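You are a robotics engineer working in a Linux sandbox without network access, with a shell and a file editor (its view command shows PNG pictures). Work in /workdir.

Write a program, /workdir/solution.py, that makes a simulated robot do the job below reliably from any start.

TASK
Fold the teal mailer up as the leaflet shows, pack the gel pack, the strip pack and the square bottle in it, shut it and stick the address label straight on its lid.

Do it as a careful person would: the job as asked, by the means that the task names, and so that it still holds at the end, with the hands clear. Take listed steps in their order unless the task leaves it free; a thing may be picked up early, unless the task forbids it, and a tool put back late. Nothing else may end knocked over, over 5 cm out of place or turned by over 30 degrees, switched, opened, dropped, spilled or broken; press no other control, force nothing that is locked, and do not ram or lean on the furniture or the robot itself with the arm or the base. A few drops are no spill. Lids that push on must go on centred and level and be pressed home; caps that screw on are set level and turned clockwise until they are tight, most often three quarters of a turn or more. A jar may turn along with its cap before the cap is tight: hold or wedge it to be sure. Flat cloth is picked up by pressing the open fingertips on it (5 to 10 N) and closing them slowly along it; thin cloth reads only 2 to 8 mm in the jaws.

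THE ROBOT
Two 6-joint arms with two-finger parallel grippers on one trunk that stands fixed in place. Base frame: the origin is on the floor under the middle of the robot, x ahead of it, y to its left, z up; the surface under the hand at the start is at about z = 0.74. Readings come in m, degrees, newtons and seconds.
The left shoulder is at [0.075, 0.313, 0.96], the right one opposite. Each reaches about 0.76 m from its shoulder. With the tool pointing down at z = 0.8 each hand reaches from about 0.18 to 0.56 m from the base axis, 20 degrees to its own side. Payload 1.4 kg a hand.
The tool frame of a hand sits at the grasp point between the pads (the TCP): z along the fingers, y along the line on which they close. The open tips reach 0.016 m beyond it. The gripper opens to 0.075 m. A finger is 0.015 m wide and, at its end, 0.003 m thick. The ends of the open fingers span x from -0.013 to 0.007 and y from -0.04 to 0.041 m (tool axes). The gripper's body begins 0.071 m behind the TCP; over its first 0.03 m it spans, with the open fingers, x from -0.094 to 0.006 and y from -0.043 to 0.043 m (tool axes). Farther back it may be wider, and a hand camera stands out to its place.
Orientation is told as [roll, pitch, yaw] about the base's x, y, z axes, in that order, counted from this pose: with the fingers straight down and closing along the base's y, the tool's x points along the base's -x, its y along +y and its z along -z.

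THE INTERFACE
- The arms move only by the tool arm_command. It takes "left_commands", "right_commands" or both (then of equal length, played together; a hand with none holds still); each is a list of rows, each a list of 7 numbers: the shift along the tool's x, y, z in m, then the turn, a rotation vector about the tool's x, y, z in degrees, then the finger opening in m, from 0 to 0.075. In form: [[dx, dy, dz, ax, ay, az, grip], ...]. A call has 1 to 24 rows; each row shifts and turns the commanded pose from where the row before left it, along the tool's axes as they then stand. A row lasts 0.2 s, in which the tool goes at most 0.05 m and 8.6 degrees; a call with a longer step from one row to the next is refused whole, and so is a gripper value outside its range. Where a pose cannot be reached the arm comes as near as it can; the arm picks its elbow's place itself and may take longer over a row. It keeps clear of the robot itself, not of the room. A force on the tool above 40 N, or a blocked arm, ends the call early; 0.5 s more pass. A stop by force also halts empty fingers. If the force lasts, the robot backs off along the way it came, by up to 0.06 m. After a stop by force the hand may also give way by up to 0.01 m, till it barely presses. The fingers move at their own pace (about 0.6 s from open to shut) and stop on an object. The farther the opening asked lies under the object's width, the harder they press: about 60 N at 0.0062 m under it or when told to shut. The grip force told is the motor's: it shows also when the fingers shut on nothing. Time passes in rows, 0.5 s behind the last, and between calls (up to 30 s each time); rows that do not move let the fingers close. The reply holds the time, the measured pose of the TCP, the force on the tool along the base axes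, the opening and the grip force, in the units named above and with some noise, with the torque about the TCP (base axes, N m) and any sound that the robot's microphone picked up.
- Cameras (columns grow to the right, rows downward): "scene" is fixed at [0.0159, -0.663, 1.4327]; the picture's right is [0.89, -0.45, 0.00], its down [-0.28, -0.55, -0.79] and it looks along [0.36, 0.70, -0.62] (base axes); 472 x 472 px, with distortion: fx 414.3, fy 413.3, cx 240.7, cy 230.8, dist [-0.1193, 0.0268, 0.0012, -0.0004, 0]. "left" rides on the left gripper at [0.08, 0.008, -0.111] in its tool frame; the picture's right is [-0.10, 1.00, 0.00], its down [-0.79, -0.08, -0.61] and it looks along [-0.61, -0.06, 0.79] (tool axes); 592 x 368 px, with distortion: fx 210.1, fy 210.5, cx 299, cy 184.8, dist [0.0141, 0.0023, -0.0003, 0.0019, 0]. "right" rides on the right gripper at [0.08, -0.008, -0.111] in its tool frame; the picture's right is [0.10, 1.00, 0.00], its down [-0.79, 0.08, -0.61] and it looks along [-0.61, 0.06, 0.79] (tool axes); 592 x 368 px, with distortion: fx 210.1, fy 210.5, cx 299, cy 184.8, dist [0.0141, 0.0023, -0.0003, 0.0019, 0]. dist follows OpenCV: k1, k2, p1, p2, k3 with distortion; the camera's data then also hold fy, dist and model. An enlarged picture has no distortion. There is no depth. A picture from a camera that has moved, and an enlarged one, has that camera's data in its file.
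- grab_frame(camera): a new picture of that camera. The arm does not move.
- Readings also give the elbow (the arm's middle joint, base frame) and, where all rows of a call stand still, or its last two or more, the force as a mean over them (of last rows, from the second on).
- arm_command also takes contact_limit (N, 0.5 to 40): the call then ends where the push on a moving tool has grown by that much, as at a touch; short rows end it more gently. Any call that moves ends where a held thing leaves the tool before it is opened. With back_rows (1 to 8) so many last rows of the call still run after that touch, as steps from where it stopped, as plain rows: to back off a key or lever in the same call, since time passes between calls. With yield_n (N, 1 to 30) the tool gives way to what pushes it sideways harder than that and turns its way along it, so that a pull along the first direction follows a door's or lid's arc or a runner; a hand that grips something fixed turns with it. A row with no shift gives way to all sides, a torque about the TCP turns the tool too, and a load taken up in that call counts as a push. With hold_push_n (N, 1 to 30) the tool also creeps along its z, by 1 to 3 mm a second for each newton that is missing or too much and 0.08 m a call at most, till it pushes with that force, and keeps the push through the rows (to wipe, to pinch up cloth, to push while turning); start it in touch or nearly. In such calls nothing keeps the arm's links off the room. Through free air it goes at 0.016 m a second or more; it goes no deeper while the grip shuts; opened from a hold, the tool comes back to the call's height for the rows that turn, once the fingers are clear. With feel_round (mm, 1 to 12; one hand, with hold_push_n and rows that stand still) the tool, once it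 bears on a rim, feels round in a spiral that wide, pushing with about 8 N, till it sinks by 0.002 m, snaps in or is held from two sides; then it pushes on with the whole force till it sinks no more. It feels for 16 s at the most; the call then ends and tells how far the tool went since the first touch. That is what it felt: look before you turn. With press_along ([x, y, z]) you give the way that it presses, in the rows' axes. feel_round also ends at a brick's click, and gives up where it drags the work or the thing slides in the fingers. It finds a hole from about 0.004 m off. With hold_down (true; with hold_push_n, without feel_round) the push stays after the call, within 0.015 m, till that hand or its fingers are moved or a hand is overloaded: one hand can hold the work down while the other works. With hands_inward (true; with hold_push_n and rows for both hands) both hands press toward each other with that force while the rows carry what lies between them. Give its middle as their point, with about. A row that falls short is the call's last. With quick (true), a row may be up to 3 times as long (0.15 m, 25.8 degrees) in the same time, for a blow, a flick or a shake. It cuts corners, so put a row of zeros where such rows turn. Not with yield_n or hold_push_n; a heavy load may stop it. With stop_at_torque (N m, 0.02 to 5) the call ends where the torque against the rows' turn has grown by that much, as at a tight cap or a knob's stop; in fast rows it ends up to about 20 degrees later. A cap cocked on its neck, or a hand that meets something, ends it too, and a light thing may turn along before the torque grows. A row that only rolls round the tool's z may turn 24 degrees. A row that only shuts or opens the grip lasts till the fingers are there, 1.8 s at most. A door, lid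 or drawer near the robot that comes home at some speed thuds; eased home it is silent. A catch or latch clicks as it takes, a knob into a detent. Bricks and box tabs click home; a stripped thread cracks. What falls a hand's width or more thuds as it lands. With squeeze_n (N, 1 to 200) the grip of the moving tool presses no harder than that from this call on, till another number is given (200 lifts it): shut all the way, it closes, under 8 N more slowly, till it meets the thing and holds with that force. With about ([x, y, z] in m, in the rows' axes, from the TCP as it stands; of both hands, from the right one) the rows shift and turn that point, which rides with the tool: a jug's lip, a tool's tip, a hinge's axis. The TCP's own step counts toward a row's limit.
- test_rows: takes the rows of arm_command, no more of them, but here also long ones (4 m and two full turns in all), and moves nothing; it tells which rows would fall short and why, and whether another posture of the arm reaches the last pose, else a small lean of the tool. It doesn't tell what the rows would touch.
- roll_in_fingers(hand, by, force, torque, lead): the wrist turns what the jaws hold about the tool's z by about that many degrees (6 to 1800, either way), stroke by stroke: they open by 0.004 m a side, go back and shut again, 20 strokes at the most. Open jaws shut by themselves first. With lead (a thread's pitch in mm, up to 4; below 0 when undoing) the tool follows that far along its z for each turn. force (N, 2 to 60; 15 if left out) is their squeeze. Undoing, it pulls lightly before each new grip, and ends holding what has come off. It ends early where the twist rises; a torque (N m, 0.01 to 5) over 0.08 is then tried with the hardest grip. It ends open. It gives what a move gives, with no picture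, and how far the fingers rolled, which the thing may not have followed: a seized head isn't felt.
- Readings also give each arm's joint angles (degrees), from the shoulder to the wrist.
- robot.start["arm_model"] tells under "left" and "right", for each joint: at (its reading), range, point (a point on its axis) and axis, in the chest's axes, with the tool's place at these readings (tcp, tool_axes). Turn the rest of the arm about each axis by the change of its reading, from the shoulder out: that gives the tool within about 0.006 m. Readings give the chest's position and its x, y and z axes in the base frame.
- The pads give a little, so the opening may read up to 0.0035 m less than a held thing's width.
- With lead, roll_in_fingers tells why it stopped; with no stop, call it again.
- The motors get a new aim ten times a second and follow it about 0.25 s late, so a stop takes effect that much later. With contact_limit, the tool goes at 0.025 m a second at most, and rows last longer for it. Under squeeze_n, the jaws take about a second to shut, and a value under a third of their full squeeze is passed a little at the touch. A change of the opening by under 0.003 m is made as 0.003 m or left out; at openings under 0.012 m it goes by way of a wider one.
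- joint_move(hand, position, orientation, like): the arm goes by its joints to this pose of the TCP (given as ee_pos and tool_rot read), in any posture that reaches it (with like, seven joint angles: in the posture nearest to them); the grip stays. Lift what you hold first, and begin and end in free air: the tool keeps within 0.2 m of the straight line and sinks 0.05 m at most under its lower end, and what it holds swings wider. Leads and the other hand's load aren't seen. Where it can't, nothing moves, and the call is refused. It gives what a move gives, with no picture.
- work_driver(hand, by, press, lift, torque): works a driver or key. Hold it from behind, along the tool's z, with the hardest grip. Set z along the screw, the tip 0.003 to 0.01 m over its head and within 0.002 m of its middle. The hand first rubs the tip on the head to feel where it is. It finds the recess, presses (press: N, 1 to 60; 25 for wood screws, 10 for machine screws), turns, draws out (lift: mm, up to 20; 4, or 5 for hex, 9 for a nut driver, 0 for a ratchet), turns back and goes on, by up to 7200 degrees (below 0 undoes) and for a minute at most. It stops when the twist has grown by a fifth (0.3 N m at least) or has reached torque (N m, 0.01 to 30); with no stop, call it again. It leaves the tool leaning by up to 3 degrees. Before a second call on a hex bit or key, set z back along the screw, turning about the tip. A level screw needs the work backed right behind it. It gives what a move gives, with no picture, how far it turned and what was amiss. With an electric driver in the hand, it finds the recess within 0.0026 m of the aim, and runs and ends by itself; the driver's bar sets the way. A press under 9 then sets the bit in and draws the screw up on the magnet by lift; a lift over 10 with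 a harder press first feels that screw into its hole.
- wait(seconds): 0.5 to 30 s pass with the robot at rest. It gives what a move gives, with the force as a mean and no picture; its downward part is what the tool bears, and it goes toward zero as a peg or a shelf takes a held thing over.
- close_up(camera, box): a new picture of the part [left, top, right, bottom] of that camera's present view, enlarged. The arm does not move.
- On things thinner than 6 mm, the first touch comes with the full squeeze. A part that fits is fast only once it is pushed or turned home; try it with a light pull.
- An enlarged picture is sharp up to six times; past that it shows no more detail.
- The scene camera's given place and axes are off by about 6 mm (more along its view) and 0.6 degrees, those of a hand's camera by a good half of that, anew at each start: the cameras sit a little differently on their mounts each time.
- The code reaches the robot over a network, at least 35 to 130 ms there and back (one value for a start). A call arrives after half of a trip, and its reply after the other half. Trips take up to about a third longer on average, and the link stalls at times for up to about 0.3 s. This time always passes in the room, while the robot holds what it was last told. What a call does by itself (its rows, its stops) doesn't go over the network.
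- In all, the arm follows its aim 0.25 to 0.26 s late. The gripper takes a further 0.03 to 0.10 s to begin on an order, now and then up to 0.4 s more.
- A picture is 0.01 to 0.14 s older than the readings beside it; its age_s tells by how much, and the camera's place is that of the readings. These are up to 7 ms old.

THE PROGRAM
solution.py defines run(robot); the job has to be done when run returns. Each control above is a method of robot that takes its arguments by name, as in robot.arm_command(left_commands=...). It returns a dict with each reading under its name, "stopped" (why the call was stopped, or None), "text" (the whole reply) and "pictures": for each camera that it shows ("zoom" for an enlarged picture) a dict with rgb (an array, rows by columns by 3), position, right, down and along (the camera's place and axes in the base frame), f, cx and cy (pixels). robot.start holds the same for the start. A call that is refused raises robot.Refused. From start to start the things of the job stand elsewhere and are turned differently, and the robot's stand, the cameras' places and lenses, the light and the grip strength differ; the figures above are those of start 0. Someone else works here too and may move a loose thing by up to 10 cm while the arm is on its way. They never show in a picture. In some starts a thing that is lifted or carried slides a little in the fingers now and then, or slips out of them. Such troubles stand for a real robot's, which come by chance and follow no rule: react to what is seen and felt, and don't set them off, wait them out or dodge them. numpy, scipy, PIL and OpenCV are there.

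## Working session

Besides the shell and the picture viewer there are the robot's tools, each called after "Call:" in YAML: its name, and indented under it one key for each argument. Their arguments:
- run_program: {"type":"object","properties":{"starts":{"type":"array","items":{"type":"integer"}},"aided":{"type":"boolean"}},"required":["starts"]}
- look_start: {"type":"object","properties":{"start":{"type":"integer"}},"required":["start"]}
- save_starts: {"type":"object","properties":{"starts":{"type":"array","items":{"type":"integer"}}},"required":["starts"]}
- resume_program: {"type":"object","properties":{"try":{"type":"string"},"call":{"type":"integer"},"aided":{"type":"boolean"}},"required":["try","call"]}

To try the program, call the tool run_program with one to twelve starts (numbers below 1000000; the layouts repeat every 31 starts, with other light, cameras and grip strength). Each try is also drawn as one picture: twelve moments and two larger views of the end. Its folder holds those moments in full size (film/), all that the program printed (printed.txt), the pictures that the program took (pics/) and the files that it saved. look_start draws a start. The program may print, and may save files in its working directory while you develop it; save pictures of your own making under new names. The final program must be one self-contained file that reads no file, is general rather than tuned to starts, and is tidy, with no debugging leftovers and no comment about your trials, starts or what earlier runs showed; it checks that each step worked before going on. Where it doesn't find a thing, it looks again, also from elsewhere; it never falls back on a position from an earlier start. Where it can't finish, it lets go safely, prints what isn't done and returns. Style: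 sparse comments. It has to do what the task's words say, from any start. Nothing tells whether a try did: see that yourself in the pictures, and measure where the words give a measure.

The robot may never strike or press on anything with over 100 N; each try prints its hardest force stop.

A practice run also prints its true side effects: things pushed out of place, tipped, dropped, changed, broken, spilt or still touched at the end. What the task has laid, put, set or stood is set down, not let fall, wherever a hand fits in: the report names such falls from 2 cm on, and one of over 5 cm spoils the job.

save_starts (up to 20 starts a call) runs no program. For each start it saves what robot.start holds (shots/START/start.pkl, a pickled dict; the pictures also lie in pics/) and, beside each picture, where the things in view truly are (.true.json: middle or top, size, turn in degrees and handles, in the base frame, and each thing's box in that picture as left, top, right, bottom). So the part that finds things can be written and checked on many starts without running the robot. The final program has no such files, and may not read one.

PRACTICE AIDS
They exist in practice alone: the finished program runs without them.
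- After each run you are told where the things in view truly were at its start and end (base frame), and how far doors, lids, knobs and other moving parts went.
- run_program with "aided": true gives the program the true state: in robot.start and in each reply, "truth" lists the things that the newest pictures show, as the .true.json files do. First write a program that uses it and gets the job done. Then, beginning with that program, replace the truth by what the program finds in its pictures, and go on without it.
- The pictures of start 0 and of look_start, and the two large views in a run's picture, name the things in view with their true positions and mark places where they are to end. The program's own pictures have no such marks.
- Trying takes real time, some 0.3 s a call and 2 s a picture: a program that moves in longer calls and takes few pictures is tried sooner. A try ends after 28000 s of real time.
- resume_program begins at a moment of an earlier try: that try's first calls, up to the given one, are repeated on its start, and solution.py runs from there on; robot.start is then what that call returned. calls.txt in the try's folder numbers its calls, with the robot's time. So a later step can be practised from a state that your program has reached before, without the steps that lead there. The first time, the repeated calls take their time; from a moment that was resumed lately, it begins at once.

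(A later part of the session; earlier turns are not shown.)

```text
truly, parts that move: teal mailer right outer wall turns from 90 (shut) to 0 (open) degrees: -0 at the start, -0 to -0 on the way, -0 at the end; teal mailer right front ear turns from 90 (shut) to 0 (open) degrees: -0 at the start, -0 to -0 on the way, -0 at the end; teal mailer right wall top turns from 90 (shut) to 0 (open) degrees: 0 at the start, 0 to 0 on the way, 0 at the end; teal mailer front wall turns from 90 (shut) to 0 (open) degrees: 0 at the start, 0 to 0 on the way, 0 at the end; teal mailer right back ear turns from 90 (shut) to 0 (open) degrees: 0 at the start, 0 to 0 on the way, 0 at the end; teal mailer back wall turns from 90 (shut) to 0 (open) degrees: -0 at the start, -0 to -0 on the way, -0 at the end; teal mailer right inner wall turns from 90 (shut) to 0 (open) degrees: 0 at the start, 0 to 0 on the way, 0 at the end; teal mailer right lid wing turns from 90 (shut) to 0 (open) degrees: 0 at the start, 0 to 0 on the way, 0 at the end

start 2015: the program ran to its end; ended at 100 s after 66 calls; force stops 0; side effects: none; picture: runs/155_start2015/film.png
truly, at the start (base frame, m): teal mailer middle [0.364, 0.006, 0.741], turned -101.0 degrees; gel pack middle [0.546, 0.208, 0.748], turned 161.0 degrees; teal mailer inside top [0.367, 0.005, 0.743], turned -101.0 degrees; strip pack middle [0.404, 0.346, 0.748], turned -76.0 degrees; square bottle middle [0.312, 0.286, 0.755], turned 113.0 degrees; address label middle [0.407, -0.37, 0.815], turned -76.0 degrees; teal mailer right outer wall middle [0.339, -0.119, 0.741], turned to -0.0 degrees (shut 90.0, open 0.0); teal mailer right front ear middle [0.261, -0.095, 0.741], turned to -0.0 degrees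 (shut 90.0, open 0.0); teal mailer right wall top middle [0.333, -0.151, 0.741], turned to 0.0 degrees (shut 90.0, open 0.0); teal mailer right inner wall middle [0.327, -0.182, 0.741], turned to 0.0 degrees (shut 90.0, open 0.0); teal mailer right back ear middle [0.421, -0.126, 0.741], turned to 0.0 degrees (shut 90.0, open 0.0); teal mailer front wall middle [0.282, 0.022, 0.741], turned to 0.0 degrees (shut 90.0, open 0.0); teal mailer left inner wall middle [0.4, 0.194, 0.741], turned to 0.0 degrees (shut 90.0, open 0.0); teal mailer back wall middle [0.445, -0.01, 0.741], turned to -0.0 degrees (shut 90.0, open 0.0); teal mailer left front ear middle [0.306, 0.138, 0.741], turned to -0.0 degrees (shut 90.0, open 0.0); teal mailer left wall top middle [0.394, 0.163, 0.741], turned to 0.0 degrees (shut 90.0, open 0.0)
truly, at the end (base frame, m): teal mailer middle [0.364, 0.006, 0.741], turned -101.0 degrees; gel pack middle [0.493, 0.377, 0.748], turned 180.0 degrees; teal mailer inside top [0.367, 0.005, 0.743], turned -101.0 degrees; strip pack middle [0.484, 0.51, 0.748], turned -60.0 degrees; square bottle middle [0.407, 0.481, 0.755], turned 120.0 degrees; address label middle [0.407, -0.37, 0.815], turned -76.0 degrees; teal mailer right inner wall middle [0.327, -0.182, 0.741], turned to 0.0 degrees (shut 90.0, open 0.0); label feeder middle [0.443, -0.361, 0.777], turned -76.0 degrees; teal mailer left inner wall middle [0.4, 0.194, 0.741], turned to 0.0 degrees (shut 90.0, open 0.0); teal mailer left front ear middle [0.306, 0.138, 0.741], turned to -0.0 degrees (shut 90.0, open 0.0); teal mailer right wall top middle [0.333, -0.151, 0.741], turned to 0.0 degrees (shut 90.0, open 0.0); teal mailer left wall top middle [0.394, 0.163, 0.741], turned to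 0.0 degrees (shut 90.0, open 0.0); teal mailer left outer wall middle [0.388, 0.131, 0.741], turned to -0.0 degrees (shut 90.0, open 0.0); teal mailer right outer wall middle [0.339, -0.119, 0.741], turned to -0.0 degrees (shut 90.0, open 0.0); teal mailer right front ear middle [0.261, -0.095, 0.741], turned to -0.0 degrees (shut 90.0, open 0.0); teal mailer right back ear middle [0.421, -0.126, 0.741], turned to 0.0 degrees (shut 90.0, open 0.0)
truly, parts that move: teal mailer right outer wall turns from 90 (shut) to 0 (open) degrees: -0 at the start, -0 to -0 on the way, -0 at the end; teal mailer right front ear turns from 90 (shut) to 0 (open) degrees: -0 at the start, -0 to -0 on the way, -0 at the end; teal mailer right wall top turns from 90 (shut) to 0 (open) degrees: 0 at the start, 0 to 0 on the way, 0 at the end; teal mailer right inner wall turns from 90 (shut) to 0 (open) degrees: 0 at the start, 0 to 0 on the way, 0 at the end; teal mailer right back ear turns from 90 (shut) to 0 (open) degrees: 0 at the start, 0 to 0 on the way, 0 at the end; teal mailer front wall turns from 90 (shut) to 0 (open) degrees: 0 at the start, 0 to 0 on the way, 0 at the end; teal mailer left inner wall turns from 90 (shut) to 0 (open) degrees: 0 at the start, 0 to 0 on the way, 0 at the end; teal mailer back wall turns from 90 (shut) to 0 (open) degrees: -0 at the start, -0 to -0 on the way, -0 at the end

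start 2000: the program ran to its end; ended at 155 s after 77 calls; force stops 0; side effects: none; picture: runs/155_start2000/film.png
truly, at the start (base frame, m): teal mailer middle [0.443, 0.061, 0.742], turned -116.0 degrees; gel pack middle [0.683, 0.265, 0.748], turned 118.0 degrees; teal mailer inside top [0.446, 0.059, 0.743], turned -116.0 degrees; strip pack middle [0.499, 0.352, 0.748], turned -129.0 degrees; square bottle middle [0.386, 0.303, 0.755], turned 155.0 degrees; address label middle [0.586, -0.373, 0.815], turned -72.0 degrees; teal mailer right front ear middle [0.317, -0.009, 0.742], turned to -0.0 degrees (shut 90.0, open 0.0); teal mailer right wall top middle [0.372, -0.082, 0.742], turned to -0.0 degrees (shut 90.0, open 0.0); teal mailer right inner wall middle [0.358, -0.111, 0.742], turned to -0.0 degrees (shut 90.0, open 0.0); teal mailer right outer wall middle [0.386, -0.053, 0.742], turned to -0.0 degrees (shut 90.0, open 0.0); teal mailer front wall middle [0.369, 0.098, 0.742], turned to -0.0 degrees (shut 90.0, open 0.0); teal mailer left front ear middle [0.422, 0.203, 0.742], turned to -0.0 degrees (shut 90.0, open 0.0); teal mailer right back ear middle [0.463, -0.082, 0.742], turned to -0.0 degrees (shut 90.0, open 0.0); teal mailer left outer wall middle [0.499, 0.175, 0.742], turned to -0.0 degrees (shut 90.0, open 0.0); teal mailer left wall top middle [0.513, 0.204, 0.742], turned to -0.0 degrees (shut 90.0, open 0.0); teal mailer back wall middle [0.517, 0.024, 0.742], turned to -0.0 degrees (shut 90.0, open 0.0)
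truly, at the end (base frame, m): teal mailer middle [0.443, 0.061, 0.742], turned -116.0 degrees; gel pack middle [0.402, 0.401, 0.748], turned 151.0 degrees; teal mailer inside top [0.446, 0.059, 0.743], turned -116.0 degrees; strip pack middle [0.506, 0.469, 0.748], turned -120.0 degrees; square bottle middle [0.397, 0.497, 0.755], turned 150.0 degrees; address label middle [0.586, -0.373, 0.815], turned -72.0 degrees; teal mailer left front ear middle [0.422, 0.203, 0.742], turned to -0.0 degrees (shut 90.0, open 0.0); teal mailer right inner wall middle [0.358, -0.111, 0.742], turned to -0.0 degrees (shut 90.0, open 0.0); teal mailer front wall middle [0.369, 0.098, 0.742], turned to -0.0 degrees (shut 90.0, open 0.0); teal mailer left wall top middle [0.513, 0.204, 0.742], turned to -0.0 degrees (shut 90.0, open 0.0); teal mailer left outer wall middle [0.499, 0.175, 0.742], turned to -0.0 degrees (shut 90.0, open 0.0); teal mailer right wall top middle [0.372, -0.082, 0.742], turned to -0.0 degrees (shut 90.0, open 0.0); teal mailer left inner wall middle [0.528, 0.233, 0.742], turned to -0.0 degrees (shut 90.0, open 0.0); teal mailer right outer wall middle [0.386, -0.053, 0.742], turned to -0.0 degrees (shut 90.0, open 0.0); teal mailer right back ear middle [0.463, -0.082, 0.742], turned to -0.0 degrees (shut 90.0, open 0.0); teal mailer right front ear middle [0.317, -0.009, 0.742], turned to -0.0 degrees (shut 90.0, open 0.0)
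truly, parts that move: teal mailer right front ear turns from 90 (shut) to 0 (open) degrees: -0 at the start, -0 to -0 on the way, -0 at the end; teal mailer right wall top turns from 90 (shut) to 0 (open) degrees: -0 at the start, -0 to -0 on the way, -0 at the end; teal mailer right inner wall turns from 90 (shut) to 0 (open) degrees: -0 at the start, -0 to -0 on the way, -0 at the end; teal mailer right outer wall turns from 90 (shut) to 0 (open) degrees: -0 at the start, -0 to -0 on the way, -0 at the end; teal mailer front wall turns from 90 (shut) to 0 (open) degrees: -0 at the start, -0 to -0 on the way, -0 at the end; teal mailer left front ear turns from 90 (shut) to 0 (open) degrees: -0 at the start, -0 to -0 on the way, -0 at the end; teal mailer right back ear turns from 90 (shut) to 0 (open) degrees: -0 at the start, -0 to -0 on the way, -0 at the end; teal mailer left outer wall turns from 90 (shut) to 0 (open) degrees: -0 at the start, -0 to -0 on the way, -0 at the end

start 1004: the program ran to its end; ended at 179 s after 85 calls; force stops 0; side effects: none; picture: runs/155_start1004/film.png
truly, at the start (base frame, m): teal mailer middle [0.48, -0.122, 0.741], turned -117.0 degrees; gel pack middle [0.746, 0.212, 0.748], turned -104.0 degrees; teal mailer inside top [0.484, -0.124, 0.743], turned -117.0 degrees; strip pack middle [0.541, 0.177, 0.748], turned -111.0 degrees; square bottle middle [0.542, 0.329, 0.755], turned -148.0 degrees; address label middle [0.474, -0.426, 0.815], turned -120.0 degrees; label feeder middle [0.506, -0.444, 0.777], turned -120.0 degrees; teal mailer right inner wall middle [0.394, -0.294, 0.741], turned to 0.0 degrees (shut 90.0, open 0.0); manifold lid middle [0.443, 0.674, 0.765], turned -90.0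 degrees; teal mailer right wall top middle [0.409, -0.265, 0.741], turned to 0.0 degrees (shut 90.0, open 0.0); teal mailer right outer wall middle [0.423, -0.236, 0.741], turned to -0.0 degrees (shut 90.0, open 0.0); teal mailer right back ear middle [0.5, -0.265, 0.741], turned to 0.0 degrees (shut 90.0, open 0.0); teal mailer right front ear middle [0.354, -0.192, 0.741], turned to -0.0 degrees (shut 90.0, open 0.0); teal mailer right lid wing middle [0.579, -0.293, 0.741], turned to 0.0 degrees (shut 90.0, open 0.0); stopcock holder middle [0.55, 0.69, 0.748], turned -90.0 degrees
truly, at the end (base frame, m): teal mailer middle [0.48, -0.122, 0.741], turned -117.0 degrees; gel pack middle [0.4, 0.453, 0.748], turned -91.0 degrees; teal mailer inside top [0.484, -0.124, 0.743], turned -117.0 degrees; strip pack middle [0.509, 0.393, 0.748], turned -150.0 degrees; square bottle middle [0.506, 0.479, 0.755], turned -151.0 degrees; address label middle [0.474, -0.426, 0.815], turned -120.0 degrees; teal mailer right inner wall middle [0.394, -0.294, 0.741], turned to 0.0 degrees (shut 90.0, open 0.0); teal mailer right wall top middle [0.409, -0.265, 0.741], turned to 0.0 degrees (shut 90.0, open 0.0); teal mailer right front ear middle [0.354, -0.192, 0.741], turned to -0.0 degrees (shut 90.0, open 0.0); teal mailer right outer wall middle [0.423, -0.236, 0.741], turned to -0.0 degrees (shut 90.0, open 0.0); teal mailer right back ear middle [0.5, -0.265, 0.741], turned to 0.0 degrees (shut 90.0, open 0.0); label feeder middle [0.506, -0.444, 0.777], turned -120.0 degrees; teal mailer front wall middle [0.406, -0.085, 0.741], turned to 0.0 degrees (shut 90.0, open 0.0); teal mailer right lid wing middle [0.579, -0.293, 0.741], turned to 0.0 degrees (shut 90.0, open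 0.0); teal mailer back wall middle [0.555, -0.16, 0.741], turned to -0.0 degrees (shut 90.0, open 0.0); teal mailer left front ear middle [0.46, 0.02, 0.741], turned to -0.0 degrees (shut 90.0, open 0.0)
truly, parts that move: teal mailer right inner wall turns from 90 (shut) to 0 (open) degrees: 0 at the start, 0 to 0 on the way, 0 at the end; teal mailer right wall top turns from 90 (shut) to 0 (open) degrees: 0 at the start, 0 to 0 on the way, 0 at the end; teal mailer right outer wall turns from 90 (shut) to 0 (open) degrees: -0 at the start, -0 to -0 on the way, -0 at the end; teal mailer right back ear turns from 90 (shut) to 0 (open) degrees: 0 at the start, 0 to 0 on the way, 0 at the end; teal mailer right front ear turns from 90 (shut) to 0 (open) degrees: -0 at the start, -0 to -0 on the way, -0 at the end; teal mailer right lid wing turns from 90 (shut) to 0 (open) degrees: 0 at the start, 0 to 0 on the way, 0 at the end; teal mailer front wall turns from 90 (shut) to 0 (open) degrees: 0 at the start, 0 to 0 on the way, 0 at the end; teal mailer back wall turns from 90 (shut) to 0 (open) degrees: -0 at the start, -0 to -0 on the way, -0 at the end

start 1022: the program ran to its end; ended at 151 s after 74 calls; force stops 0; side effects: none; picture: runs/155_start1022/film.png
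truly, at the start (base frame, m): teal mailer middle [0.457, 0.144, 0.741], turned -93.0 degrees; gel pack middle [0.734, 0.261, 0.748], turned 111.0 degrees; teal mailer inside top [0.461, 0.144, 0.743], turned -93.0 degrees; strip pack middle [0.564, 0.393, 0.748], turned 165.0 degrees; square bottle middle [0.43, 0.452, 0.755], turned -5.0 degrees; address label middle [0.48, -0.3, 0.815], turned -75.0 degrees; teal mailer right front ear middle [0.369, 0.03, 0.741], turned to -0.0 degrees (shut 90.0, open 0.0); teal mailer left front ear middle [0.382, 0.267, 0.741], turned to -0.0 degrees (shut 90.0, open 0.0); teal mailer front wall middle [0.375, 0.148, 0.741], turned to -0.0 degrees (shut 90.0, open 0.0); teal mailer right wall top middle [0.449, -0.016, 0.741], turned to 0.0 degrees (shut 90.0, open 0.0); teal mailer right outer wall middle [0.451, 0.017, 0.741], turned to -0.0 degrees (shut 90.0, open 0.0); teal mailer right inner wall middle [0.447, -0.047, 0.741], turned to 0.0 degrees (shut 90.0, open 0.0); teal mailer left outer wall middle [0.464, 0.271, 0.741], turned to -0.0 degrees (shut 90.0, open 0.0); teal mailer left wall top middle [0.466, 0.304, 0.741], turned to 0.0 degrees (shut 90.0, open 0.0); teal mailer left inner wall middle [0.468, 0.335, 0.741], turned to 0.0 degrees (shut 90.0, open 0.0); teal mailer left back ear middle [0.545, 0.258, 0.741], turned to 0.0 degrees (shut 90.0, open 0.0)
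truly, at the end (base frame, m): teal mailer middle [0.457, 0.144, 0.742], turned -93.0 degrees; gel pack middle [0.539, 0.382, 0.75], turned 89.0 degrees; teal mailer inside top [0.461, 0.144, 0.743], turned -93.0 degrees; strip pack middle [0.482, 0.532, 0.748], turned 149.0 degrees; square bottle middle [0.43, 0.452, 0.755], turned -5.0 degrees; address label middle [0.48, -0.3, 0.815], turned -75.0 degrees; teal mailer left front ear middle [0.382, 0.267, 0.742], turned to -0.0 degrees (shut 90.0, open 0.0); teal mailer front wall middle [0.375, 0.148, 0.742], turned to -0.0 degrees (shut 90.0, open 0.0); teal mailer left outer wall middle [0.464, 0.271, 0.742], turned to 0.0 degrees (shut 90.0, open 0.0); teal mailer left wall top middle [0.466, 0.304, 0.742], turned to -0.0 degrees (shut 90.0, open 0.0); teal mailer left inner wall middle [0.468, 0.335, 0.742], turned to -0.0 degrees (shut 90.0, open 0.0); label feeder middle [0.516, -0.29, 0.777], turned -75.0 degrees; teal mailer left back ear middle [0.545, 0.258, 0.742], turned to 0.0 degrees (shut 90.0, open 0.0); teal mailer right front ear middle [0.369, 0.03, 0.742], turned to -0.0 degrees (shut 90.0, open 0.0); teal mailer back wall middle [0.54, 0.139, 0.741], turned to 0.0 degrees (shut 90.0, open 0.0); teal mailer right inner wall middle [0.447, -0.047, 0.742], turned to -0.0 degrees (shut 90.0, open 0.0)
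truly, parts that move: teal mailer right front ear turns from 90 (shut) to 0 (open) degrees: -0 at the start, -0 to -0 on the way, -0 at the end; teal mailer left front ear turns from 90 (shut) to 0 (open) degrees: -0 at the start, -0 to -0 on the way, -0 at the end; teal mailer front wall turns from 90 (shut) to 0 (open) degrees: -0 at the start, -0 to -0 on the way, -0 at the end; teal mailer right wall top turns from 90 (shut) to 0 (open) degrees: 0 at the start, 0 to 0 on the way, 0 at the end; teal mailer right outer wall turns from 90 (shut) to 0 (open) degrees: -0 at the start, -0 to -0 on the way, -0 at the end; teal mailer right inner wall turns from 90 (shut) to 0 (open) degrees: 0 at the start, 0 to 0 on the way, -0 at the end; teal mailer left outer wall turns from 90 (shut) to 0 (open) degrees: -0 at the start, -0 to -0 on the way, 0 at the end; teal mailer left wall top turns from 90 (shut) to 0 (open) degrees: 0 at the start, 0 to 0 on the way, -0 at the end

start 1007: the program ran to its end; ended at 114 s after 62 calls; force stops 0; side effects: none; picture: runs/155_start1007/film.png
truly, at the start (base frame, m): teal mailer middle [0.474, 0.003, 0.741], turned -87.0 degrees; gel pack middle [0.664, 0.285, 0.748], turned 114.0 degrees; teal mailer inside top [0.478, 0.003, 0.743], turned -87.0 degrees; strip pack middle [0.473, 0.314, 0.748], turned -19.0 degrees; square bottle middle [0.421, 0.43, 0.755], turned -115.0 degrees; address label middle [0.517, -0.391, 0.815], turned -56.0 degrees; teal mailer right front ear middle [0.398, -0.119, 0.741], turned to -0.0 degrees (shut 90.0, open 0.0); teal mailer front wall middle [0.392, 0.0, 0.741], turned to 0.0 degrees (shut 90.0, open 0.0); teal mailer right outer wall middle [0.48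, -0.124, 0.741], turned to -0.0 degrees (shut 90.0, open 0.0); teal mailer right wall top middle [0.481, -0.156, 0.741], turned to 0.0 degrees (shut 90.0, open 0.0); teal mailer right inner wall middle [0.483, -0.188, 0.741], turned to 0.0 degrees (shut 90.0, open 0.0); teal mailer left front ear middle [0.388, 0.118, 0.741], turned to -0.0 degrees (shut 90.0, open 0.0); manifold lid middle [0.443, 0.774, 0.765], turned -90.0 degrees; teal mailer right back ear middle [0.561, -0.112, 0.741], turned to 0.0 degrees (shut 90.0, open 0.0); teal mailer back wall middle [0.557, 0.007, 0.741], turned to -0.0 degrees (shut 90.0, open 0.0); teal mailer left outer wall middle [0.469, 0.131, 0.741], turned to -0.0 degrees (shut 90.0, open 0.0)
truly, at the end (base frame, m): teal mailer middle [0.474, 0.003, 0.741], turned -87.0 degrees; gel pack middle [0.51, 0.421, 0.748], turned -90.0 degrees; teal mailer inside top [0.478, 0.003, 0.743], turned -87.0 degrees; strip pack middle [0.467, 0.52, 0.748], turned -30.0 degrees; square bottle middle [0.421, 0.43, 0.755], turned -115.0 degrees; address label middle [0.517, -0.391, 0.815], turned -56.0 degrees; teal mailer right front ear middle [0.398, -0.119, 0.741], turned to -0.0 degrees (shut 90.0, open 0.0); teal mailer left front ear middle [0.388, 0.118, 0.741], turned to -0.0 degrees (shut 90.0, open 0.0); teal mailer left inner wall middle [0.466, 0.195, 0.741], turned to 0.0 degrees (shut 90.0, open 0.0); teal mailer right inner wall middle [0.483, -0.188, 0.741], turned to 0.0 degrees (shut 90.0, open 0.0); teal mailer left wall top middle [0.467, 0.163, 0.741], turned to 0.0 degrees (shut 90.0, open 0.0); teal mailer right wall top middle [0.481, -0.156, 0.741], turned to 0.0 degrees (shut 90.0, open 0.0); label feeder middle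 [0.548, -0.37, 0.777], turned -56.0 degrees; teal mailer left outer wall middle [0.469, 0.131, 0.741], turned to -0.0 degrees (shut 90.0, open 0.0); teal mailer right outer wall middle [0.48, -0.124, 0.741], turned to -0.0 degrees (shut 90.0, open 0.0); teal mailer front wall middle [0.392, 0.0, 0.741], turned to 0.0 degrees (shut 90.0, open 0.0)
truly, parts that move: teal mailer right front ear turns from 90 (shut) to 0 (open) degrees: -0 at the start, -0 to -0 on the way, -0 at the end; teal mailer front wall turns from 90 (shut) to 0 (open) degrees: 0 at the start, 0 to 0 on the way, 0 at the end; teal mailer right outer wall turns from 90 (shut) to 0 (open) degrees: -0 at the start, -0 to -0 on the way, -0 at the end; teal mailer right wall top turns from 90 (shut) to 0 (open) degrees: 0 at the start, 0 to 0 on the way, 0 at the end; teal mailer right inner wall turns from 90 (shut) to 0 (open) degrees: 0 at the start, 0 to 0 on the way, 0 at the end; teal mailer left front ear turns from 90 (shut) to 0 (open) degrees: -0 at the start, -0 to -0 on the way, -0 at the end; teal mailer right back ear turns from 90 (shut) to 0 (open) degrees: 0 at the start, 0 to 0 on the way, 0 at the end; teal mailer back wall turns from 90 (shut) to 0 (open) degrees: -0 at the start, -0 to -0 on the way, -0 at the end

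start 1015: the program ran to its end; ended at 129 s after 73 calls; force stops 0; side effects: none; picture: runs/155_start1015/film.png
truly, at the start (base frame, m): teal mailer middle [0.45, 0.081, 0.742], turned -142.0 degrees; gel pack middle [0.385, 0.301, 0.748], turned -141.0 degrees; teal mailer inside top [0.452, 0.078, 0.743], turned -142.0 degrees; strip pack middle [0.634, 0.337, 0.748], turned 88.0 degrees; square bottle middle [0.435, 0.442, 0.755], turned -30.0 degrees; address label middle [0.586, -0.255, 0.815], turned -94.0 degrees; teal mailer right inner wall middle [0.298, -0.035, 0.742], turned to -0.0 degrees (shut 90.0, open 0.0); teal mailer right wall top middle [0.323, -0.016, 0.742], turned to -0.0 degrees (shut 90.0, open 0.0); teal mailer right outer wall middle [0.349, 0.004, 0.742], turned to -0.0 degrees (shut 90.0, open 0.0); teal mailer right front ear middle [0.306, 0.074, 0.742], turned to -0.0 degrees (shut 90.0, open 0.0); teal mailer right back ear middle [0.405, -0.056, 0.742], turned to -0.0 degrees (shut 90.0, open 0.0); teal mailer right lid wing middle [0.465, -0.115, 0.742], turned to -0.0 degrees (shut 90.0, open 0.0); teal mailer front wall middle [0.4, 0.147, 0.742], turned to -0.0 degrees (shut 90.0, open 0.0); teal mailer back wall middle [0.501, 0.015, 0.742], turned to -0.0 degrees (shut 90.0, open 0.0); manifold lid middle [0.343, 0.774, 0.765], turned -90.0 degrees; teal mailer lid middle [0.55, -0.049, 0.742], turned to 0.0 degrees (shut 90.0, open 0.0)
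truly, at the end (base frame, m): teal mailer middle [0.45, 0.081, 0.742], turned -142.0 degrees; gel pack middle [0.326, 0.494, 0.748], turned -121.0 degrees; teal mailer inside top [0.452, 0.078, 0.743], turned -142.0 degrees; strip pack middle [0.475, 0.536, 0.748], turned 91.0 degrees; square bottle middle [0.435, 0.442, 0.755], turned -30.0 degrees; address label middle [0.586, -0.255, 0.815], turned -94.0 degrees; teal mailer front wall middle [0.4, 0.147, 0.742], turned to -0.0 degrees (shut 90.0, open 0.0); teal mailer left front ear middle [0.494, 0.218, 0.742], turned to -0.0 degrees (shut 90.0, open 0.0); teal mailer right front ear middle [0.306, 0.074, 0.742], turned to -0.0 degrees (shut 90.0, open 0.0); teal mailer right lid wing middle [0.465, -0.115, 0.742], turned to -0.0 degrees (shut 90.0, open 0.0); teal mailer right inner wall middle [0.298, -0.035, 0.742], turned to -0.0 degrees (shut 90.0, open 0.0); teal mailer right back ear middle [0.405, -0.056, 0.742], turned to -0.0 degrees (shut 90.0, open 0.0); teal mailer left outer wall middle [0.551, 0.159, 0.742], turned to -0.0 degrees (shut 90.0, open 0.0); teal mailer right wall top middle [0.323, -0.016, 0.742], turned to -0.0 degrees (shut 90.0, open 0.0); teal mailer right outer wall middle [0.349, 0.004, 0.742], turned to -0.0 degrees (shut 90.0, open 0.0); teal mailer left wall top middle [0.577, 0.179, 0.742], turned to -0.0 degrees (shut 90.0, open 0.0)
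truly, parts that move: teal mailer right inner wall turns from 90 (shut) to 0 (open) degrees: -0 at the start, -0 to -0 on the way, -0 at the end; teal mailer right wall top turns from 90 (shut) to 0 (open) degrees: -0 at the start, -0 to -0 on the way, -0 at the end; teal mailer right outer wall turns from 90 (shut) to 0 (open) degrees: -0 at the start, -0 to -0 on the way, -0 at the end; teal mailer right front ear turns from 90 (shut) to 0 (open) degrees: -0 at the start, -0 to -0 on the way, -0 at the end; teal mailer right back ear turns from 90 (shut) to 0 (open) degrees: -0 at the start, -0 to -0 on the way, -0 at the end; teal mailer right lid wing turns from 90 (shut) to 0 (open) degrees: -0 at the start, -0 to -0 on the way, -0 at the end; teal mailer front wall turns from 90 (shut) to 0 (open) degrees: -0 at the start, -0 to -0 on the way, -0 at the end; teal mailer back wall turns from 90 (shut) to 0 (open) degrees: -0 at the start, -0 to -0 on the way, -0 at the end

start 1028: the program ran to its end; ended at 138 s after 73 calls; force stops 0; side effects: none; picture: runs/155_start1028/film.png
truly, at the start (base frame, m): teal mailer middle [0.388, -0.03, 0.741], turned -84.0 degrees; gel pack middle [0.594, 0.108, 0.751], turned 61.0 degrees; teal mailer inside top [0.392, -0.03, 0.743], turned -84.0 degrees; strip pack middle [0.484, 0.29, 0.748], turned 140.0 degrees; square bottle middle [0.401, 0.182, 0.758], turned -91.0 degrees; address label middle [0.555, -0.413, 0.815], turned -98.0 degrees; teal mailer left inner wall middle [0.367, 0.16, 0.741], turned to -0.0 degrees (shut 90.0, open 0.0); teal mailer left wall top middle [0.371, 0.129, 0.741], turned to -0.0 degrees (shut 90.0, open 0.0); teal mailer left outer wall middle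 [0.374, 0.097, 0.741], turned to -0.0 degrees (shut 90.0, open 0.0); teal mailer left front ear middle [0.294, 0.079, 0.741], turned to -0.0 degrees (shut 90.0, open 0.0); teal mailer left back ear middle [0.456, 0.097, 0.742], turned to 0.0 degrees (shut 90.0, open 0.0); teal mailer front wall middle [0.306, -0.039, 0.741], turned to 0.0 degrees (shut 90.0, open 0.0); teal mailer right front ear middle [0.319, -0.157, 0.742], turned to -0.0 degrees (shut 90.0, open 0.0); teal mailer left lid wing middle [0.54, 0.095, 0.741], turned to -0.0 degrees (shut 90.0, open 0.0); teal mailer right outer wall middle [0.402, -0.157, 0.742], turned to -0.0 degrees (shut 90.0, open 0.0); teal mailer right wall top middle [0.405, -0.189, 0.742], turned to -0.0 degrees (shut 90.0, open 0.0)
truly, at the end (base frame, m): teal mailer middle [0.388, -0.03, 0.742], turned -84.0 degrees; gel pack middle [0.534, 0.414, 0.748], turned 91.0 degrees; teal mailer inside top [0.392, -0.03, 0.743], turned -84.0 degrees; strip pack middle [0.4, 0.399, 0.748], turned 151.0 degrees; square bottle middle [0.458, 0.488, 0.755], turned -89.0 degrees; address label middle [0.555, -0.413, 0.815], turned -98.0 degrees; teal mailer right inner wall middle [0.408, -0.221, 0.742], turned to -0.0 degrees (shut 90.0, open 0.0); teal mailer right front ear middle [0.319, -0.157, 0.742], turned to 0.0 degrees (shut 90.0, open 0.0); teal mailer right wall top middle [0.405, -0.189, 0.742], turned to -0.0 degrees (shut 90.0, open 0.0); teal mailer left inner wall middle [0.367, 0.16, 0.742], turned to 0.0 degrees (shut 90.0, open 0.0); teal mailer right outer wall middle [0.402, -0.157, 0.742], turned to 0.0 degrees (shut 90.0, open 0.0); teal mailer left wall top middle [0.371, 0.129, 0.742], turned to -0.0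 degrees (shut 90.0, open 0.0); teal mailer left outer wall middle [0.374, 0.097, 0.742], turned to 0.0 degrees (shut 90.0, open 0.0); teal mailer left front ear middle [0.294, 0.079, 0.742], turned to 0.0 degrees (shut 90.0, open 0.0); teal mailer right back ear middle [0.482, -0.139, 0.742], turned to 0.0 degrees (shut 90.0, open 0.0); teal mailer front wall middle [0.306, -0.039, 0.742], turned to 0.0 degrees (shut 90.0, open 0.0)
truly, parts that move: teal mailer left inner wall turns from 90 (shut) to 0 (open) degrees: -0 at the start, -0 to -0 on the way, 0 at the end; teal mailer left wall top turns from 90 (shut) to 0 (open) degrees: -0 at the start, -0 to -0 on the way, -0 at the end; teal mailer left outer wall turns from 90 (shut) to 0 (open) degrees: -0 at the start, -0 to -0 on the way, 0 at the end; teal mailer left front ear turns from 90 (shut) to 0 (open) degrees: -0 at the start, -0 to -0 on the way, 0 at the end; teal mailer left back ear turns from 90 (shut) to 0 (open) degrees: 0 at the start, 0 to 0 on the way, 0 at the end; teal mailer front wall turns from 90 (shut) to 0 (open) degrees: 0 at the start, 0 to 0 on the way, 0 at the end; teal mailer right front ear turns from 90 (shut) to 0 (open) degrees: -0 at the start, -0 to -0 on the way, 0 at the end; teal mailer left lid wing turns from 90 (shut) to 0 (open) degrees: -0 at the start, -0.1 to -0 on the way, -0.1 at the end

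start 2010: the program ran to its end; ended at 109 s after 66 calls; force stops 0; side effects: none; picture: runs/155_start2010/film.png
truly, at the start (base frame, m): teal mailer middle [0.443, -0.138, 0.741], turned -111.0 degrees; gel pack middle [0.52, 0.215, 0.748], turned -84.0 degrees; teal mailer inside top [0.447, -0.139, 0.743], turned -111.0 degrees; strip pack middle [0.389, 0.116, 0.748], turned 103.0 degrees; square bottle middle [0.392, 0.224, 0.755], turned 127.0 degrees; address label middle [0.438, -0.522, 0.815], turned -100.0 degrees; teal mailer right front ear middle [0.324, -0.219, 0.741], turned to -0.0 degrees (shut 90.0, open 0.0); teal mailer right outer wall middle [0.397, -0.257, 0.741], turned to -0.0 degrees (shut 90.0, open 0.0); teal mailer right wall top middle [0.386, -0.287, 0.741], turned to 0.0 degrees (shut 90.0, open 0.0); teal mailer front wall middle [0.366, -0.108, 0.741], turned to 0.0 degrees (shut 90.0, open 0.0); teal mailer right inner wall middle [0.374, -0.317, 0.741], turned to 0.0 degrees (shut 90.0, open 0.0); teal mailer left front ear middle [0.409, 0.002, 0.741], turned to -0.0 degrees (shut 90.0, open 0.0); teal mailer right back ear middle [0.477, -0.278, 0.741], turned to 0.0 degrees (shut 90.0, open 0.0); teal mailer back wall middle [0.521, -0.168, 0.741], turned to -0.0 degrees (shut 90.0, open 0.0); teal mailer left inner wall middle [0.512, 0.041, 0.741], turned to 0.0 degrees (shut 90.0, open 0.0); teal mailer left wall top middle [0.5, 0.011, 0.741], turned to 0.0 degrees (shut 90.0, open 0.0)
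truly, at the end (base frame, m): teal mailer middle [0.443, -0.138, 0.741], turned -111.0 degrees; gel pack middle [0.35, 0.393, 0.748], turned -90.0 degrees; teal mailer inside top [0.447, -0.139, 0.743], turned -111.0 degrees; strip pack middle [0.532, 0.423, 0.748], turned 121.0 degrees; square bottle middle [0.454, 0.395, 0.755], turned 120.0 degrees; address label middle [0.438, -0.522, 0.815], turned -100.0 degrees; teal mailer right inner wall middle [0.374, -0.317, 0.741], turned to 0.0 degrees (shut 90.0, open 0.0); teal mailer right front ear middle [0.324, -0.219, 0.741], turned to -0.0 degrees (shut 90.0, open 0.0); teal mailer right wall top middle [0.386, -0.287, 0.741], turned to 0.0 degrees (shut 90.0, open 0.0); teal mailer right outer wall middle [0.397, -0.257, 0.741], turned to -0.0 degrees (shut 90.0, open 0.0); teal mailer right back ear middle [0.477, -0.278, 0.741], turned to 0.0 degrees (shut 90.0, open 0.0); teal mailer front wall middle [0.366, -0.108, 0.741], turned to 0.0 degrees (shut 90.0, open 0.0); teal mailer back wall middle [0.521, -0.168, 0.741], turned to -0.0 degrees (shut 90.0, open 0.0); teal mailer right lid wing middle [0.558, -0.298, 0.741], turned to 0.0 degrees (shut 90.0, open 0.0); label feeder middle [0.474, -0.529, 0.777], turned -100.0 degrees; teal mailer left front ear middle [0.409, 0.002, 0.741], turned to -0.0 degrees (shut 90.0, open 0.0)
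truly, parts that move: teal mailer right front ear turns from 90 (shut) to 0 (open) degrees: -0 at the start, -0 to -0 on the way, -0 at the end; teal mailer right outer wall turns from 90 (shut) to 0 (open) degrees: -0 at the start, -0 to -0 on the way, -0 at the end; teal mailer right wall top turns from 90 (shut) to 0 (open) degrees: 0 at the start, 0 to 0 on the way, 0 at the end; teal mailer front wall turns from 90 (shut) to 0 (open) degrees: 0 at the start, 0 to 0 on the way, 0 at the end; teal mailer right inner wall turns from 90 (shut) to 0 (open) degrees: 0 at the start, 0 to 0 on the way, 0 at the end; teal mailer left front ear turns from 90 (shut) to 0 (open) degrees: -0 at the start, -0 to -0 on the way, -0 at the end; teal mailer right back ear turns from 90 (shut) to 0 (open) degrees: 0 at the start, 0 to 0 on the way, 0 at the end; teal mailer back wall turns from 90 (shut) to 0 (open) degrees: -0 at the start, -0 to -0 on the way, -0 at the end

start 2006: the program ran to its end; ended at 117 s after 68 calls; force stops 0; side effects: none; picture: runs/155_start2006/film.png
truly, at the start (base frame, m): teal mailer middle [0.406, -0.006, 0.741], turned -63.0 degrees; gel pack middle [0.612, 0.219, 0.748], turned 176.0 degrees; teal mailer inside top [0.41, -0.004, 0.743], turned -63.0 degrees; strip pack middle [0.462, 0.295, 0.748], turned 81.0 degrees; square bottle middle [0.6, 0.128, 0.758], turned -22.0 degrees; address label middle [0.552, -0.405, 0.815], turned -105.0 degrees; teal mailer front wall middle [0.333, -0.044, 0.741], turned to 0.0 degrees (shut 90.0, open 0.0); teal mailer left front ear middle [0.279, 0.062, 0.741], turned to -0.0 degrees (shut 90.0, open 0.0); teal mailer right front ear middle [0.388, -0.149,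 0.741], turned to -0.0 degrees (shut 90.0, open 0.0); teal mailer left outer wall middle [0.348, 0.108, 0.741], turned to -0.0 degrees (shut 90.0, open 0.0); teal mailer right outer wall middle [0.464, -0.119, 0.741], turned to -0.0 degrees (shut 90.0, open 0.0); teal mailer left wall top middle [0.333, 0.136, 0.741], turned to 0.0 degrees (shut 90.0, open 0.0); teal mailer right wall top middle [0.479, -0.148, 0.741], turned to 0.0 degrees (shut 90.0, open 0.0); teal mailer left inner wall middle [0.319, 0.165, 0.741], turned to 0.0 degrees (shut 90.0, open 0.0); manifold lid middle [0.343, 0.724, 0.765], turned -90.0 degrees; teal mailer back wall middle [0.48, 0.032, 0.741], turned to -0.0 degrees (shut 90.0, open 0.0)
truly, at the end (base frame, m): teal mailer middle [0.406, -0.006, 0.742], turned -63.0 degrees; gel pack middle [0.516, 0.37, 0.748], turned 179.0 degrees; teal mailer inside top [0.41, -0.004, 0.743], turned -63.0 degrees; strip pack middle [0.461, 0.494, 0.748], turned 89.0 degrees; square bottle middle [0.376, 0.406, 0.755], turned -30.0 degrees; address label middle [0.552, -0.405, 0.815], turned -105.0 degrees; teal mailer left inner wall middle [0.319, 0.165, 0.741], turned to -0.0 degrees (shut 90.0, open 0.0); teal mailer left wall top middle [0.333, 0.136, 0.742], turned to -0.0 degrees (shut 90.0, open 0.0); teal mailer right front ear middle [0.388, -0.149, 0.741], turned to -0.0 degrees (shut 90.0, open 0.0); teal mailer left outer wall middle [0.348, 0.108, 0.742], turned to -0.0 degrees (shut 90.0, open 0.0); teal mailer left back ear middle [0.425, 0.137, 0.742], turned to 0.0 degrees (shut 90.0, open 0.0); teal mailer left front ear middle [0.279, 0.062, 0.741], turned to -0.0 degrees (shut 90.0, open 0.0); teal mailer left lid wing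 middle [0.504, 0.166, 0.741], turned to 0.0 degrees (shut 90.0, open 0.0); teal mailer right inner wall middle [0.494, -0.176, 0.741], turned to 0.0 degrees (shut 90.0, open 0.0); teal mailer right wall top middle [0.479, -0.148, 0.741], turned to 0.0 degrees (shut 90.0, open 0.0); teal mailer right outer wall middle [0.464, -0.119, 0.742], turned to -0.0 degrees (shut 90.0, open 0.0)
truly, parts that move: teal mailer front wall turns from 90 (shut) to 0 (open) degrees: 0 at the start, 0 to 0 on the way, 0 at the end; teal mailer left front ear turns from 90 (shut) to 0 (open) degrees: -0 at the start, -0 to -0 on the way, -0 at the end; teal mailer right front ear turns from 90 (shut) to 0 (open) degrees: -0 at the start, -0 to -0 on the way, -0 at the end; teal mailer left outer wall turns from 90 (shut) to 0 (open) degrees: -0 at the start, -0 to -0 on the way, -0 at the end; teal mailer right outer wall turns from 90 (shut) to 0 (open) degrees: -0 at the start, -0 to -0 on the way, -0 at the end; teal mailer left wall top turns from 90 (shut) to 0 (open) degrees: 0 at the start, 0 to 0 on the way, -0 at the end; teal mailer right wall top turns from 90 (shut) to 0 (open) degrees: 0 at the start, 0 to 0 on the way, 0 at the end; teal mailer left inner wall turns from 90 (shut) to 0 (open) degrees: 0 at the start, 0 to 0 on the way, -0 at the end
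```

```bash
cd /workdir; for s in 1037 1048 1041 2015 2000 1004 1022 1007 1015 1028 2010 2006; do echo "== $s"; grep -h "drag\|Fail\|Error\|missed\|!" runs/155_start$s/log.txt | cut -c1-200; grep -A3 -h "\] drag" runs/155_start$s/log.txt | grep "find" | cut -c1-150; done
```

```text
== 1037
[37]    ! arm_command stopped in row 2 (left hand): the held thing left the tool; the comman []
== 1048
== 1041
[52] plan dragging [ 1.  0. 20. 25.] [ 56.  56. 183.  50.  50.  50.] 0.0 
[54] drag strip pack [-60.   0.   0.] at [581.7 228.    0. ] off [-12.3  -2. ] -3.0
[57] plan dragging [ 1.  0. 20. 25.] [ 57.  56. 183.  50.  50.  50.] 0.0 
[59] drag strip pack [-58.   15.5   0. ] at [581.1 230.5   0. ] off [-10.9   0.5] -2.0
[62] plan dragging [ 1.  0. 20. 25.] [ 58.  56. 182.  50.  50.  50.] 0.0 
[64] drag strip pack [-58.   15.5   0. ] at [577.8 229.    0. ] off [-12.2  -1. ] 0.0
[67] plan dragging [ 1.  0. 20. 25.] [ 58.  56. 179.  50.  50.  50.] 0.0 
[69] drag strip pack [-58.   15.5   0. ] at [576.1 228.7   0. ] off [-11.9  -1.3] -2.6
[72] plan dragging [ 1.  0. 20. 25.] [ 59.  56. 177.  50.  50.  50.] 0.0 
[74] drag strip pack [-58.   15.5   0. ] at [574.3 229.5   0. ] off [-11.7  -1.5] -1.6
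[77] plan dragging [ 1.  0. 20. 25.] [ 59.  56. 173.  50.  50.  50.] 0.0 
[79] drag strip pack [-60.   0.   0.] at [572.  229.7   0. ] off [-13.   -1.3] 0.0
[82] plan dragging [ 1.  0. 20. 25.] [ 59.  56. 173.  50.  50.  50.] 0.0 
[84] drag strip pack [-58.   15.5   0. ] at [571.8 232.7   0. ] off [-11.2   1.7] -0.4
[57] find strip pack 0.85 at [580.  229.7   0. ] off [-12.   -0.3] -1.6
[62] find strip pack 0.84 at [578.4 231.7   0. ] off [-11.6   1.7] -1.2
[67] find strip pack 0.85 at [575.5 229.3   0. ] off [-12.5  -0.7] -2.0
[72] find strip pack 0.83 at [574.1 231.7   0. ] off [-11.9   0.7] -0.4
[77] find strip pack 0.84 at [572.5 232.6   0. ] off [-12.5   1.6] 0.0
[82] find strip pack 0.82 at [570.3 228.7   0. ] off [-12.7  -2.3] -1.0
[87] find strip pack 0.84 at [568.4 232.6   0. ] off [-12.6   0.6] -1.0
== 2015
== 2000
[52] plan dragging [-1. -1. 24. 27.] [  6.  54. 277.  50.  50.  50.] 0.0 
[55] drag gel pack [-52.  30.   0.] at [672.5 273.3   0. ] off [-10.5   8.3] 0.0
[58] plan dragging [ 1.  0. 20. 25.] [ 28.  56. 254.  50.  50.  50.] 0.0 
[60] drag gel pack [-52.  30.   0.] at [637.1 304.8   0. ] off [-11.9  10.8] 1.0
[58] find gel pack 1.0 at [638.4 302.2   0. ] off [-10.6   8.2] 1.0
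[63] find gel pack 1.0 at [586.4 334.5   0. ] off [-12.6  11.5] 0.0
== 1004
[54] plan dragging [  1. -11.  55.  42.] [  6.  41. 335.  50.  50.  50.] 0.0 
[56] drag gel pack [-60.   0.   0.] at [740.6 218.2   0. ] off [-5.4  6.2] -1.0
[59] plan dragging [-1. -4. 31. 31.] [  7.  51. 283.  50.  50.  50.] 0.0 
[62] drag gel pack [-60.   0.   0.] at [681.2 221.1   0. ] off [-3.8  8.1] 1.2
[65] plan dragging [ 1.  0. 20. 25.] [ 36.  56. 226.  50.  50.  50.] 0.0 
[67] drag gel pack [-58.   15.5   0. ] at [621.9 225.6   0. ] off [-3.1  9.6] -2.0
[59] find gel pack 0.98 at [683.4 220.8   0. ] off [-1.6  7.8] 0.0
[65] find gel pack 0.99 at [623.  222.5   0. ] off [-2.   6.5] -0.8
[70] find gel pack 1.0 at [563.7 240.4   0. ] off [-1.3 10.4] -0.0
== 1022
[42] plan dragging [-1. -9. 46. 39.] [  6.  45. 336.  50.  50.  50.] 0.0 
[45] drag gel pack [-42.4  42.4   0. ] at [728.6 279.    0. ] off [-5.4 18. ] 1.6
[48] plan dragging [-1. -4. 32. 31.] [  6.  51. 300.  50.  50.  50.] 0.0 
[51] drag gel pack [-42.4  42.4   0. ] at [690. 322.   0.] off [-7. 18.] 1.0
[54] plan dragging [ 1.  0. 20. 25.] [ 15.  56. 263.  50.  50.  50.] 0.0 
[57] drag gel pack [-58.   15.5   0. ] at [650. 366.   0.] off [-7. 19.] 1.0
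[48] find gel pack 0.99 at [690.5 322.9   0. ] off [-6.5 18.9] 2.0
[54] find gel pack 1.0 at [650. 366.   0.] off [-7. 19.] 3.0
[60] find gel pack 1.0 at [590. 378.   0.] off [-7. 17.] 2.6
== 1007
[41] plan dragging [-1. -2. 25. 28.] [  6.  54. 270.  50.  50.  50.] 0.0 
[44] drag gel pack [-60.   0.   0.] at [674.7 279.6   0. ] off [10.7 -5.4] -1.4
[47] find gel pack 1.0 at [611.8 282.3   0. ] off [10.8 -5.7] -1.0
== 1015
[38] plan dragging [ 1.  0. 20. 25.] [28. 56. 26. 50. 47. 50.] 0.0 
[40] drag gel pack [-58.  -15.5   0. ] at [410.8 360.1   0. ] off [-4.2 12.1] 0.4
[54] plan dragging [ 1.  0. 20. 25.] [ 33.  56. 242.  50.  50.  50.] 0.0 
[56] drag strip pack [-58.   15.5   0. ] at [630.4 352.    0. ] off [-3.6 15. ] 1.0
[43] find gel pack 1.0 at [349.8 343.2   0. ] off [-3.2 11.2] 0.8
[59] find strip pack 0.97 at [572. 370.   0.] off [-4. 18.] 2.0
== 1028
[54] plan dragging [ 1.  0. 20. 25.] [ 41.  56. 190.  50.  50.  50.] 0.0 
[56] drag gel pack [-58.   15.5   0. ] at [587.  103.7   0. ] off [-7.  -4.3] -0.6
[59] find gel pack 0.99 at [533.  120.3   0. ] off [-4.  -3.7] -0.0
== 2010
== 2006
```

```bash
cd /workdir && sed -n 1,200p runs/155_start1041/log.txt | cut -c1-190 | sed -n 1,40p; ls runs/155_start1041/pics | grep png | tail -30 | tr '\n' ' '; ls runs/155_start1041/film; grep -B6 -A12 "held thing left" runs/155_start1037/log.txt | cut -c1-170
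```

```text
[10] fit [93.1 93.4 84.7]
[30] edge 198.0 129
[30] find gel pack 1.0 at [432.6 298.1   0. ] off [-10.4   3.1] 2.0
[30] find strip pack 0.88 at [582.2 231.4   0. ] off [-11.8   1.4] -1.0
[30] find square bottle 0.99 at [307.3 261.2   0. ] off [-8.7  3.2] 1.0
[30] find address label 0.98 at [ 448.5 -401.5   75. ] off [-12.5  -5.5] -1.0
[30] spots square bottle 335 31
[30] plan moving [  0. 180.  10.] [19. 60. 54. 50. 41. 50.] 0.0 
[32] find square bottle 0.98 at [306.7 259.    0. ] off [-9.3  1. ] -1.4
[35] picked square bottle 29.6 l at [-269.2 -159.5   17. ] goal [-269.  -159.3   17. ] F [-0.   0.1 -0.5] w 29.6
[39] down square bottle l at [-469.2 -272.4   17.5] goal [-471.8 -271.3   17. ] F [-0.5  0.3 -5.2] w 29.6
[41] spots gel pack 335 31
[41] plan moving [ 0.  0. 10.] [ 38.  49. 162.  50.  50.  50.] 0.0 
[43] find gel pack 1.0 at [431.6 297.8   0. ] off [-11.4   2.8] -0.4
[46] picked gel pack 47.6 l at [-356.4  -64.     5.4] goal [-357.2  -62.1    6. ] F [ 0.1  0.4 -1.9] w 47.6
[50] down gel pack l at [-547.8 -142.9    5.9] goal [-549.  -141.4    6. ] F [-0.1  0.2 -3.4] w 47.6
[52] spots strip pack 335 31
[52] plan moving [  0. 180.  18.] [-18.  47. 294.  50.  47.  50.] 25.56 1l.reach[-9. 85. 14. 81. 17. 89.]=-13 2l.reach[-9. 81. 14. 85. 17. 89.]=-18
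[52] plan dragging [ 1.  0. 20. 25.] [ 56.  56. 183.  50.  50.  50.] 0.0 
[54] find strip pack 0.98 at [581.7 228.    0. ] off [-12.3  -2. ] -3.0
[54] drag strip pack [-60.   0.   0.] at [581.7 228.    0. ] off [-12.3  -2. ] -3.0
[57] find strip pack 0.85 at [580.  229.7   0. ] off [-12.   -0.3] -1.6
[57] spots strip pack 335 31
[57] plan moving [  0. 180.  19.] [-15.  47. 294.  50.  47.  50.] 20.52 1l.reach[-9. 85. 14. 81. 19. 89.]=-11 2l.reach[-9. 81. 14. 85. 19. 89.]=-15
[57] plan dragging [ 1.  0. 20. 25.] [ 57.  56. 183.  50.  50.  50.] 0.0 
[59] find strip pack 0.95 at [581.1 230.5   0. ] off [-10.9   0.5] -2.0
[59] drag strip pack [-58.   15.5   0. ] at [581.1 230.5   0. ] off [-10.9   0.5] -2.0
[62] find strip pack 0.84 at [578.4 231.7   0. ] off [-11.6   1.7] -1.2
[62] spots strip pack 335 31
[62] plan moving [  0. 180.  21.] [-13.  46. 294.  50.  49.  50.] 15.65 1l.reach[-10.  85.  14.  81.  21.  89.]=-8 2l.reach[-10.  81.  14.  85.  21.  89.]=-13
[62] plan dragging [ 1.  0. 20. 25.] [ 58.  56. 182.  50.  50.  50.] 0.0 
[64] find strip pack 0.99 at [577.8 229.    0. ] off [-12.2  -1. ] 0.0
[64] drag strip pack [-58.   15.5   0. ] at [577.8 229.    0. ] off [-12.2  -1. ] 0.0
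[67] find strip pack 0.85 at [575.5 229.3   0. ] off [-12.5  -0.7] -2.0
[67] spots strip pack 335 31
[67] plan moving [  0. 180.  19.] [-11.  47. 294.  50.  47.  50.] 10.71 1l.reach[-9. 84. 16. 80. 19. 88.]=-4 2l.reach[-9. 81. 14. 85. 19. 88.]=-11
[67] plan dragging [ 1.  0. 20. 25.] [ 58.  56. 179.  50.  50.  50.] 0.0 
[69] find strip pack 0.96 at [576.1 228.7   0. ] off [-11.9  -1.3] -2.6
[69] drag strip pack [-58.   15.5   0. ] at [576.1 228.7   0. ] off [-11.9  -1.3] -2.6
[72] find strip pack 0.83 at [574.1 231.7   0. ] off [-11.9   0.7] -0.4
010_right.png 011_scene.png 013_zoom.png 014_left.png 017_left.png 019_left.png 022_left.png 026_zoom.png 027_right.png 029_right.png 032_right.png 034_right.png 039_left.png 053_left.png 068_left.png 072_left.png 075_left.png 079_left.png 082_left.png 085_left.png 088_left.png 091_left.png 094_left.png 097_left.png 100_left.png 103_left.png 106_left.png 109_left.png 113_left.png 126_zoom.png 00_0s.png
01_7s.png
02_25s.png
03_38s.png
04_54s.png
05_66s.png
06_89s.png
07_106s.png
08_137s.png
09_166s.png
10_205s.png
11_216s.png
[30] find square bottle 0.95 at [566. 190.   0.] off [-7.  6.] 1.0
[30] find address label 0.94 at [ 648.4 -389.    75. ] off [-9.6 -7. ] -1.4
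[30] spots gel pack 335 31
[30] plan moving [ 0.  0. 10.] [ 44.  49. 163.  50.  33.  50.] 0.0 
[32] find gel pack 1.0 at [453.  218.2   0. ] off [-8.   0.2] -0.8
[35] picked gel pack 47.7 l at [-280.9   22.     6.1] goal [-282.5   20.4    6. ] F [ 0.1 -0.1 -1.1] w 47.7
[37]    ! arm_command stopped in row 2 (left hand): the held thing left the tool; the comman []
[42] find gel pack 0.87 at [446.8 236.2   0. ] off [-12.2  18.2] 1.0
[42] spots gel pack 335 31
[42] plan moving [ 0.  0. 10.] [ 44.  49. 159.  50.  38.  50.] 0.0 
[45] find gel pack 1.0 at [450.9 218.5   0. ] off [-8.1  0.5] -1.4
[48] picked gel pack 47.7 l at [-281.    20.7    6.7] goal [-282.7   18.3    6. ] F [ 0.1  0.1 -1. ] w 47.7
[52] down gel pack l at [-523.8   10.4   11.6] goal [-524.4   11.9    6. ] F [-0.1  1.3 -5.8] w 47.4
[54] spots square bottle 335 31
[54] plan moving [  0. 180.  12.] [  6.  60. 234.  50.  24.  50.] 0.0 
[57] find square bottle 0.98 at [567.  180.8   0. ] off [-6.  -3.2] -1.6
[60] picked square bottle 29.8 l at [-247.9  133.4   10.5] goal [-247.3  135.4   17. ] F [ 0.2 -0.4  0.4] w 29.8
[64] down square bottle l at [-436.5   86.5   11.8] goal [-436.5   89.7   17. ] F [ 0.1  0.1 -1.8] w 29.8
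[66] spots strip pack 335 12
```

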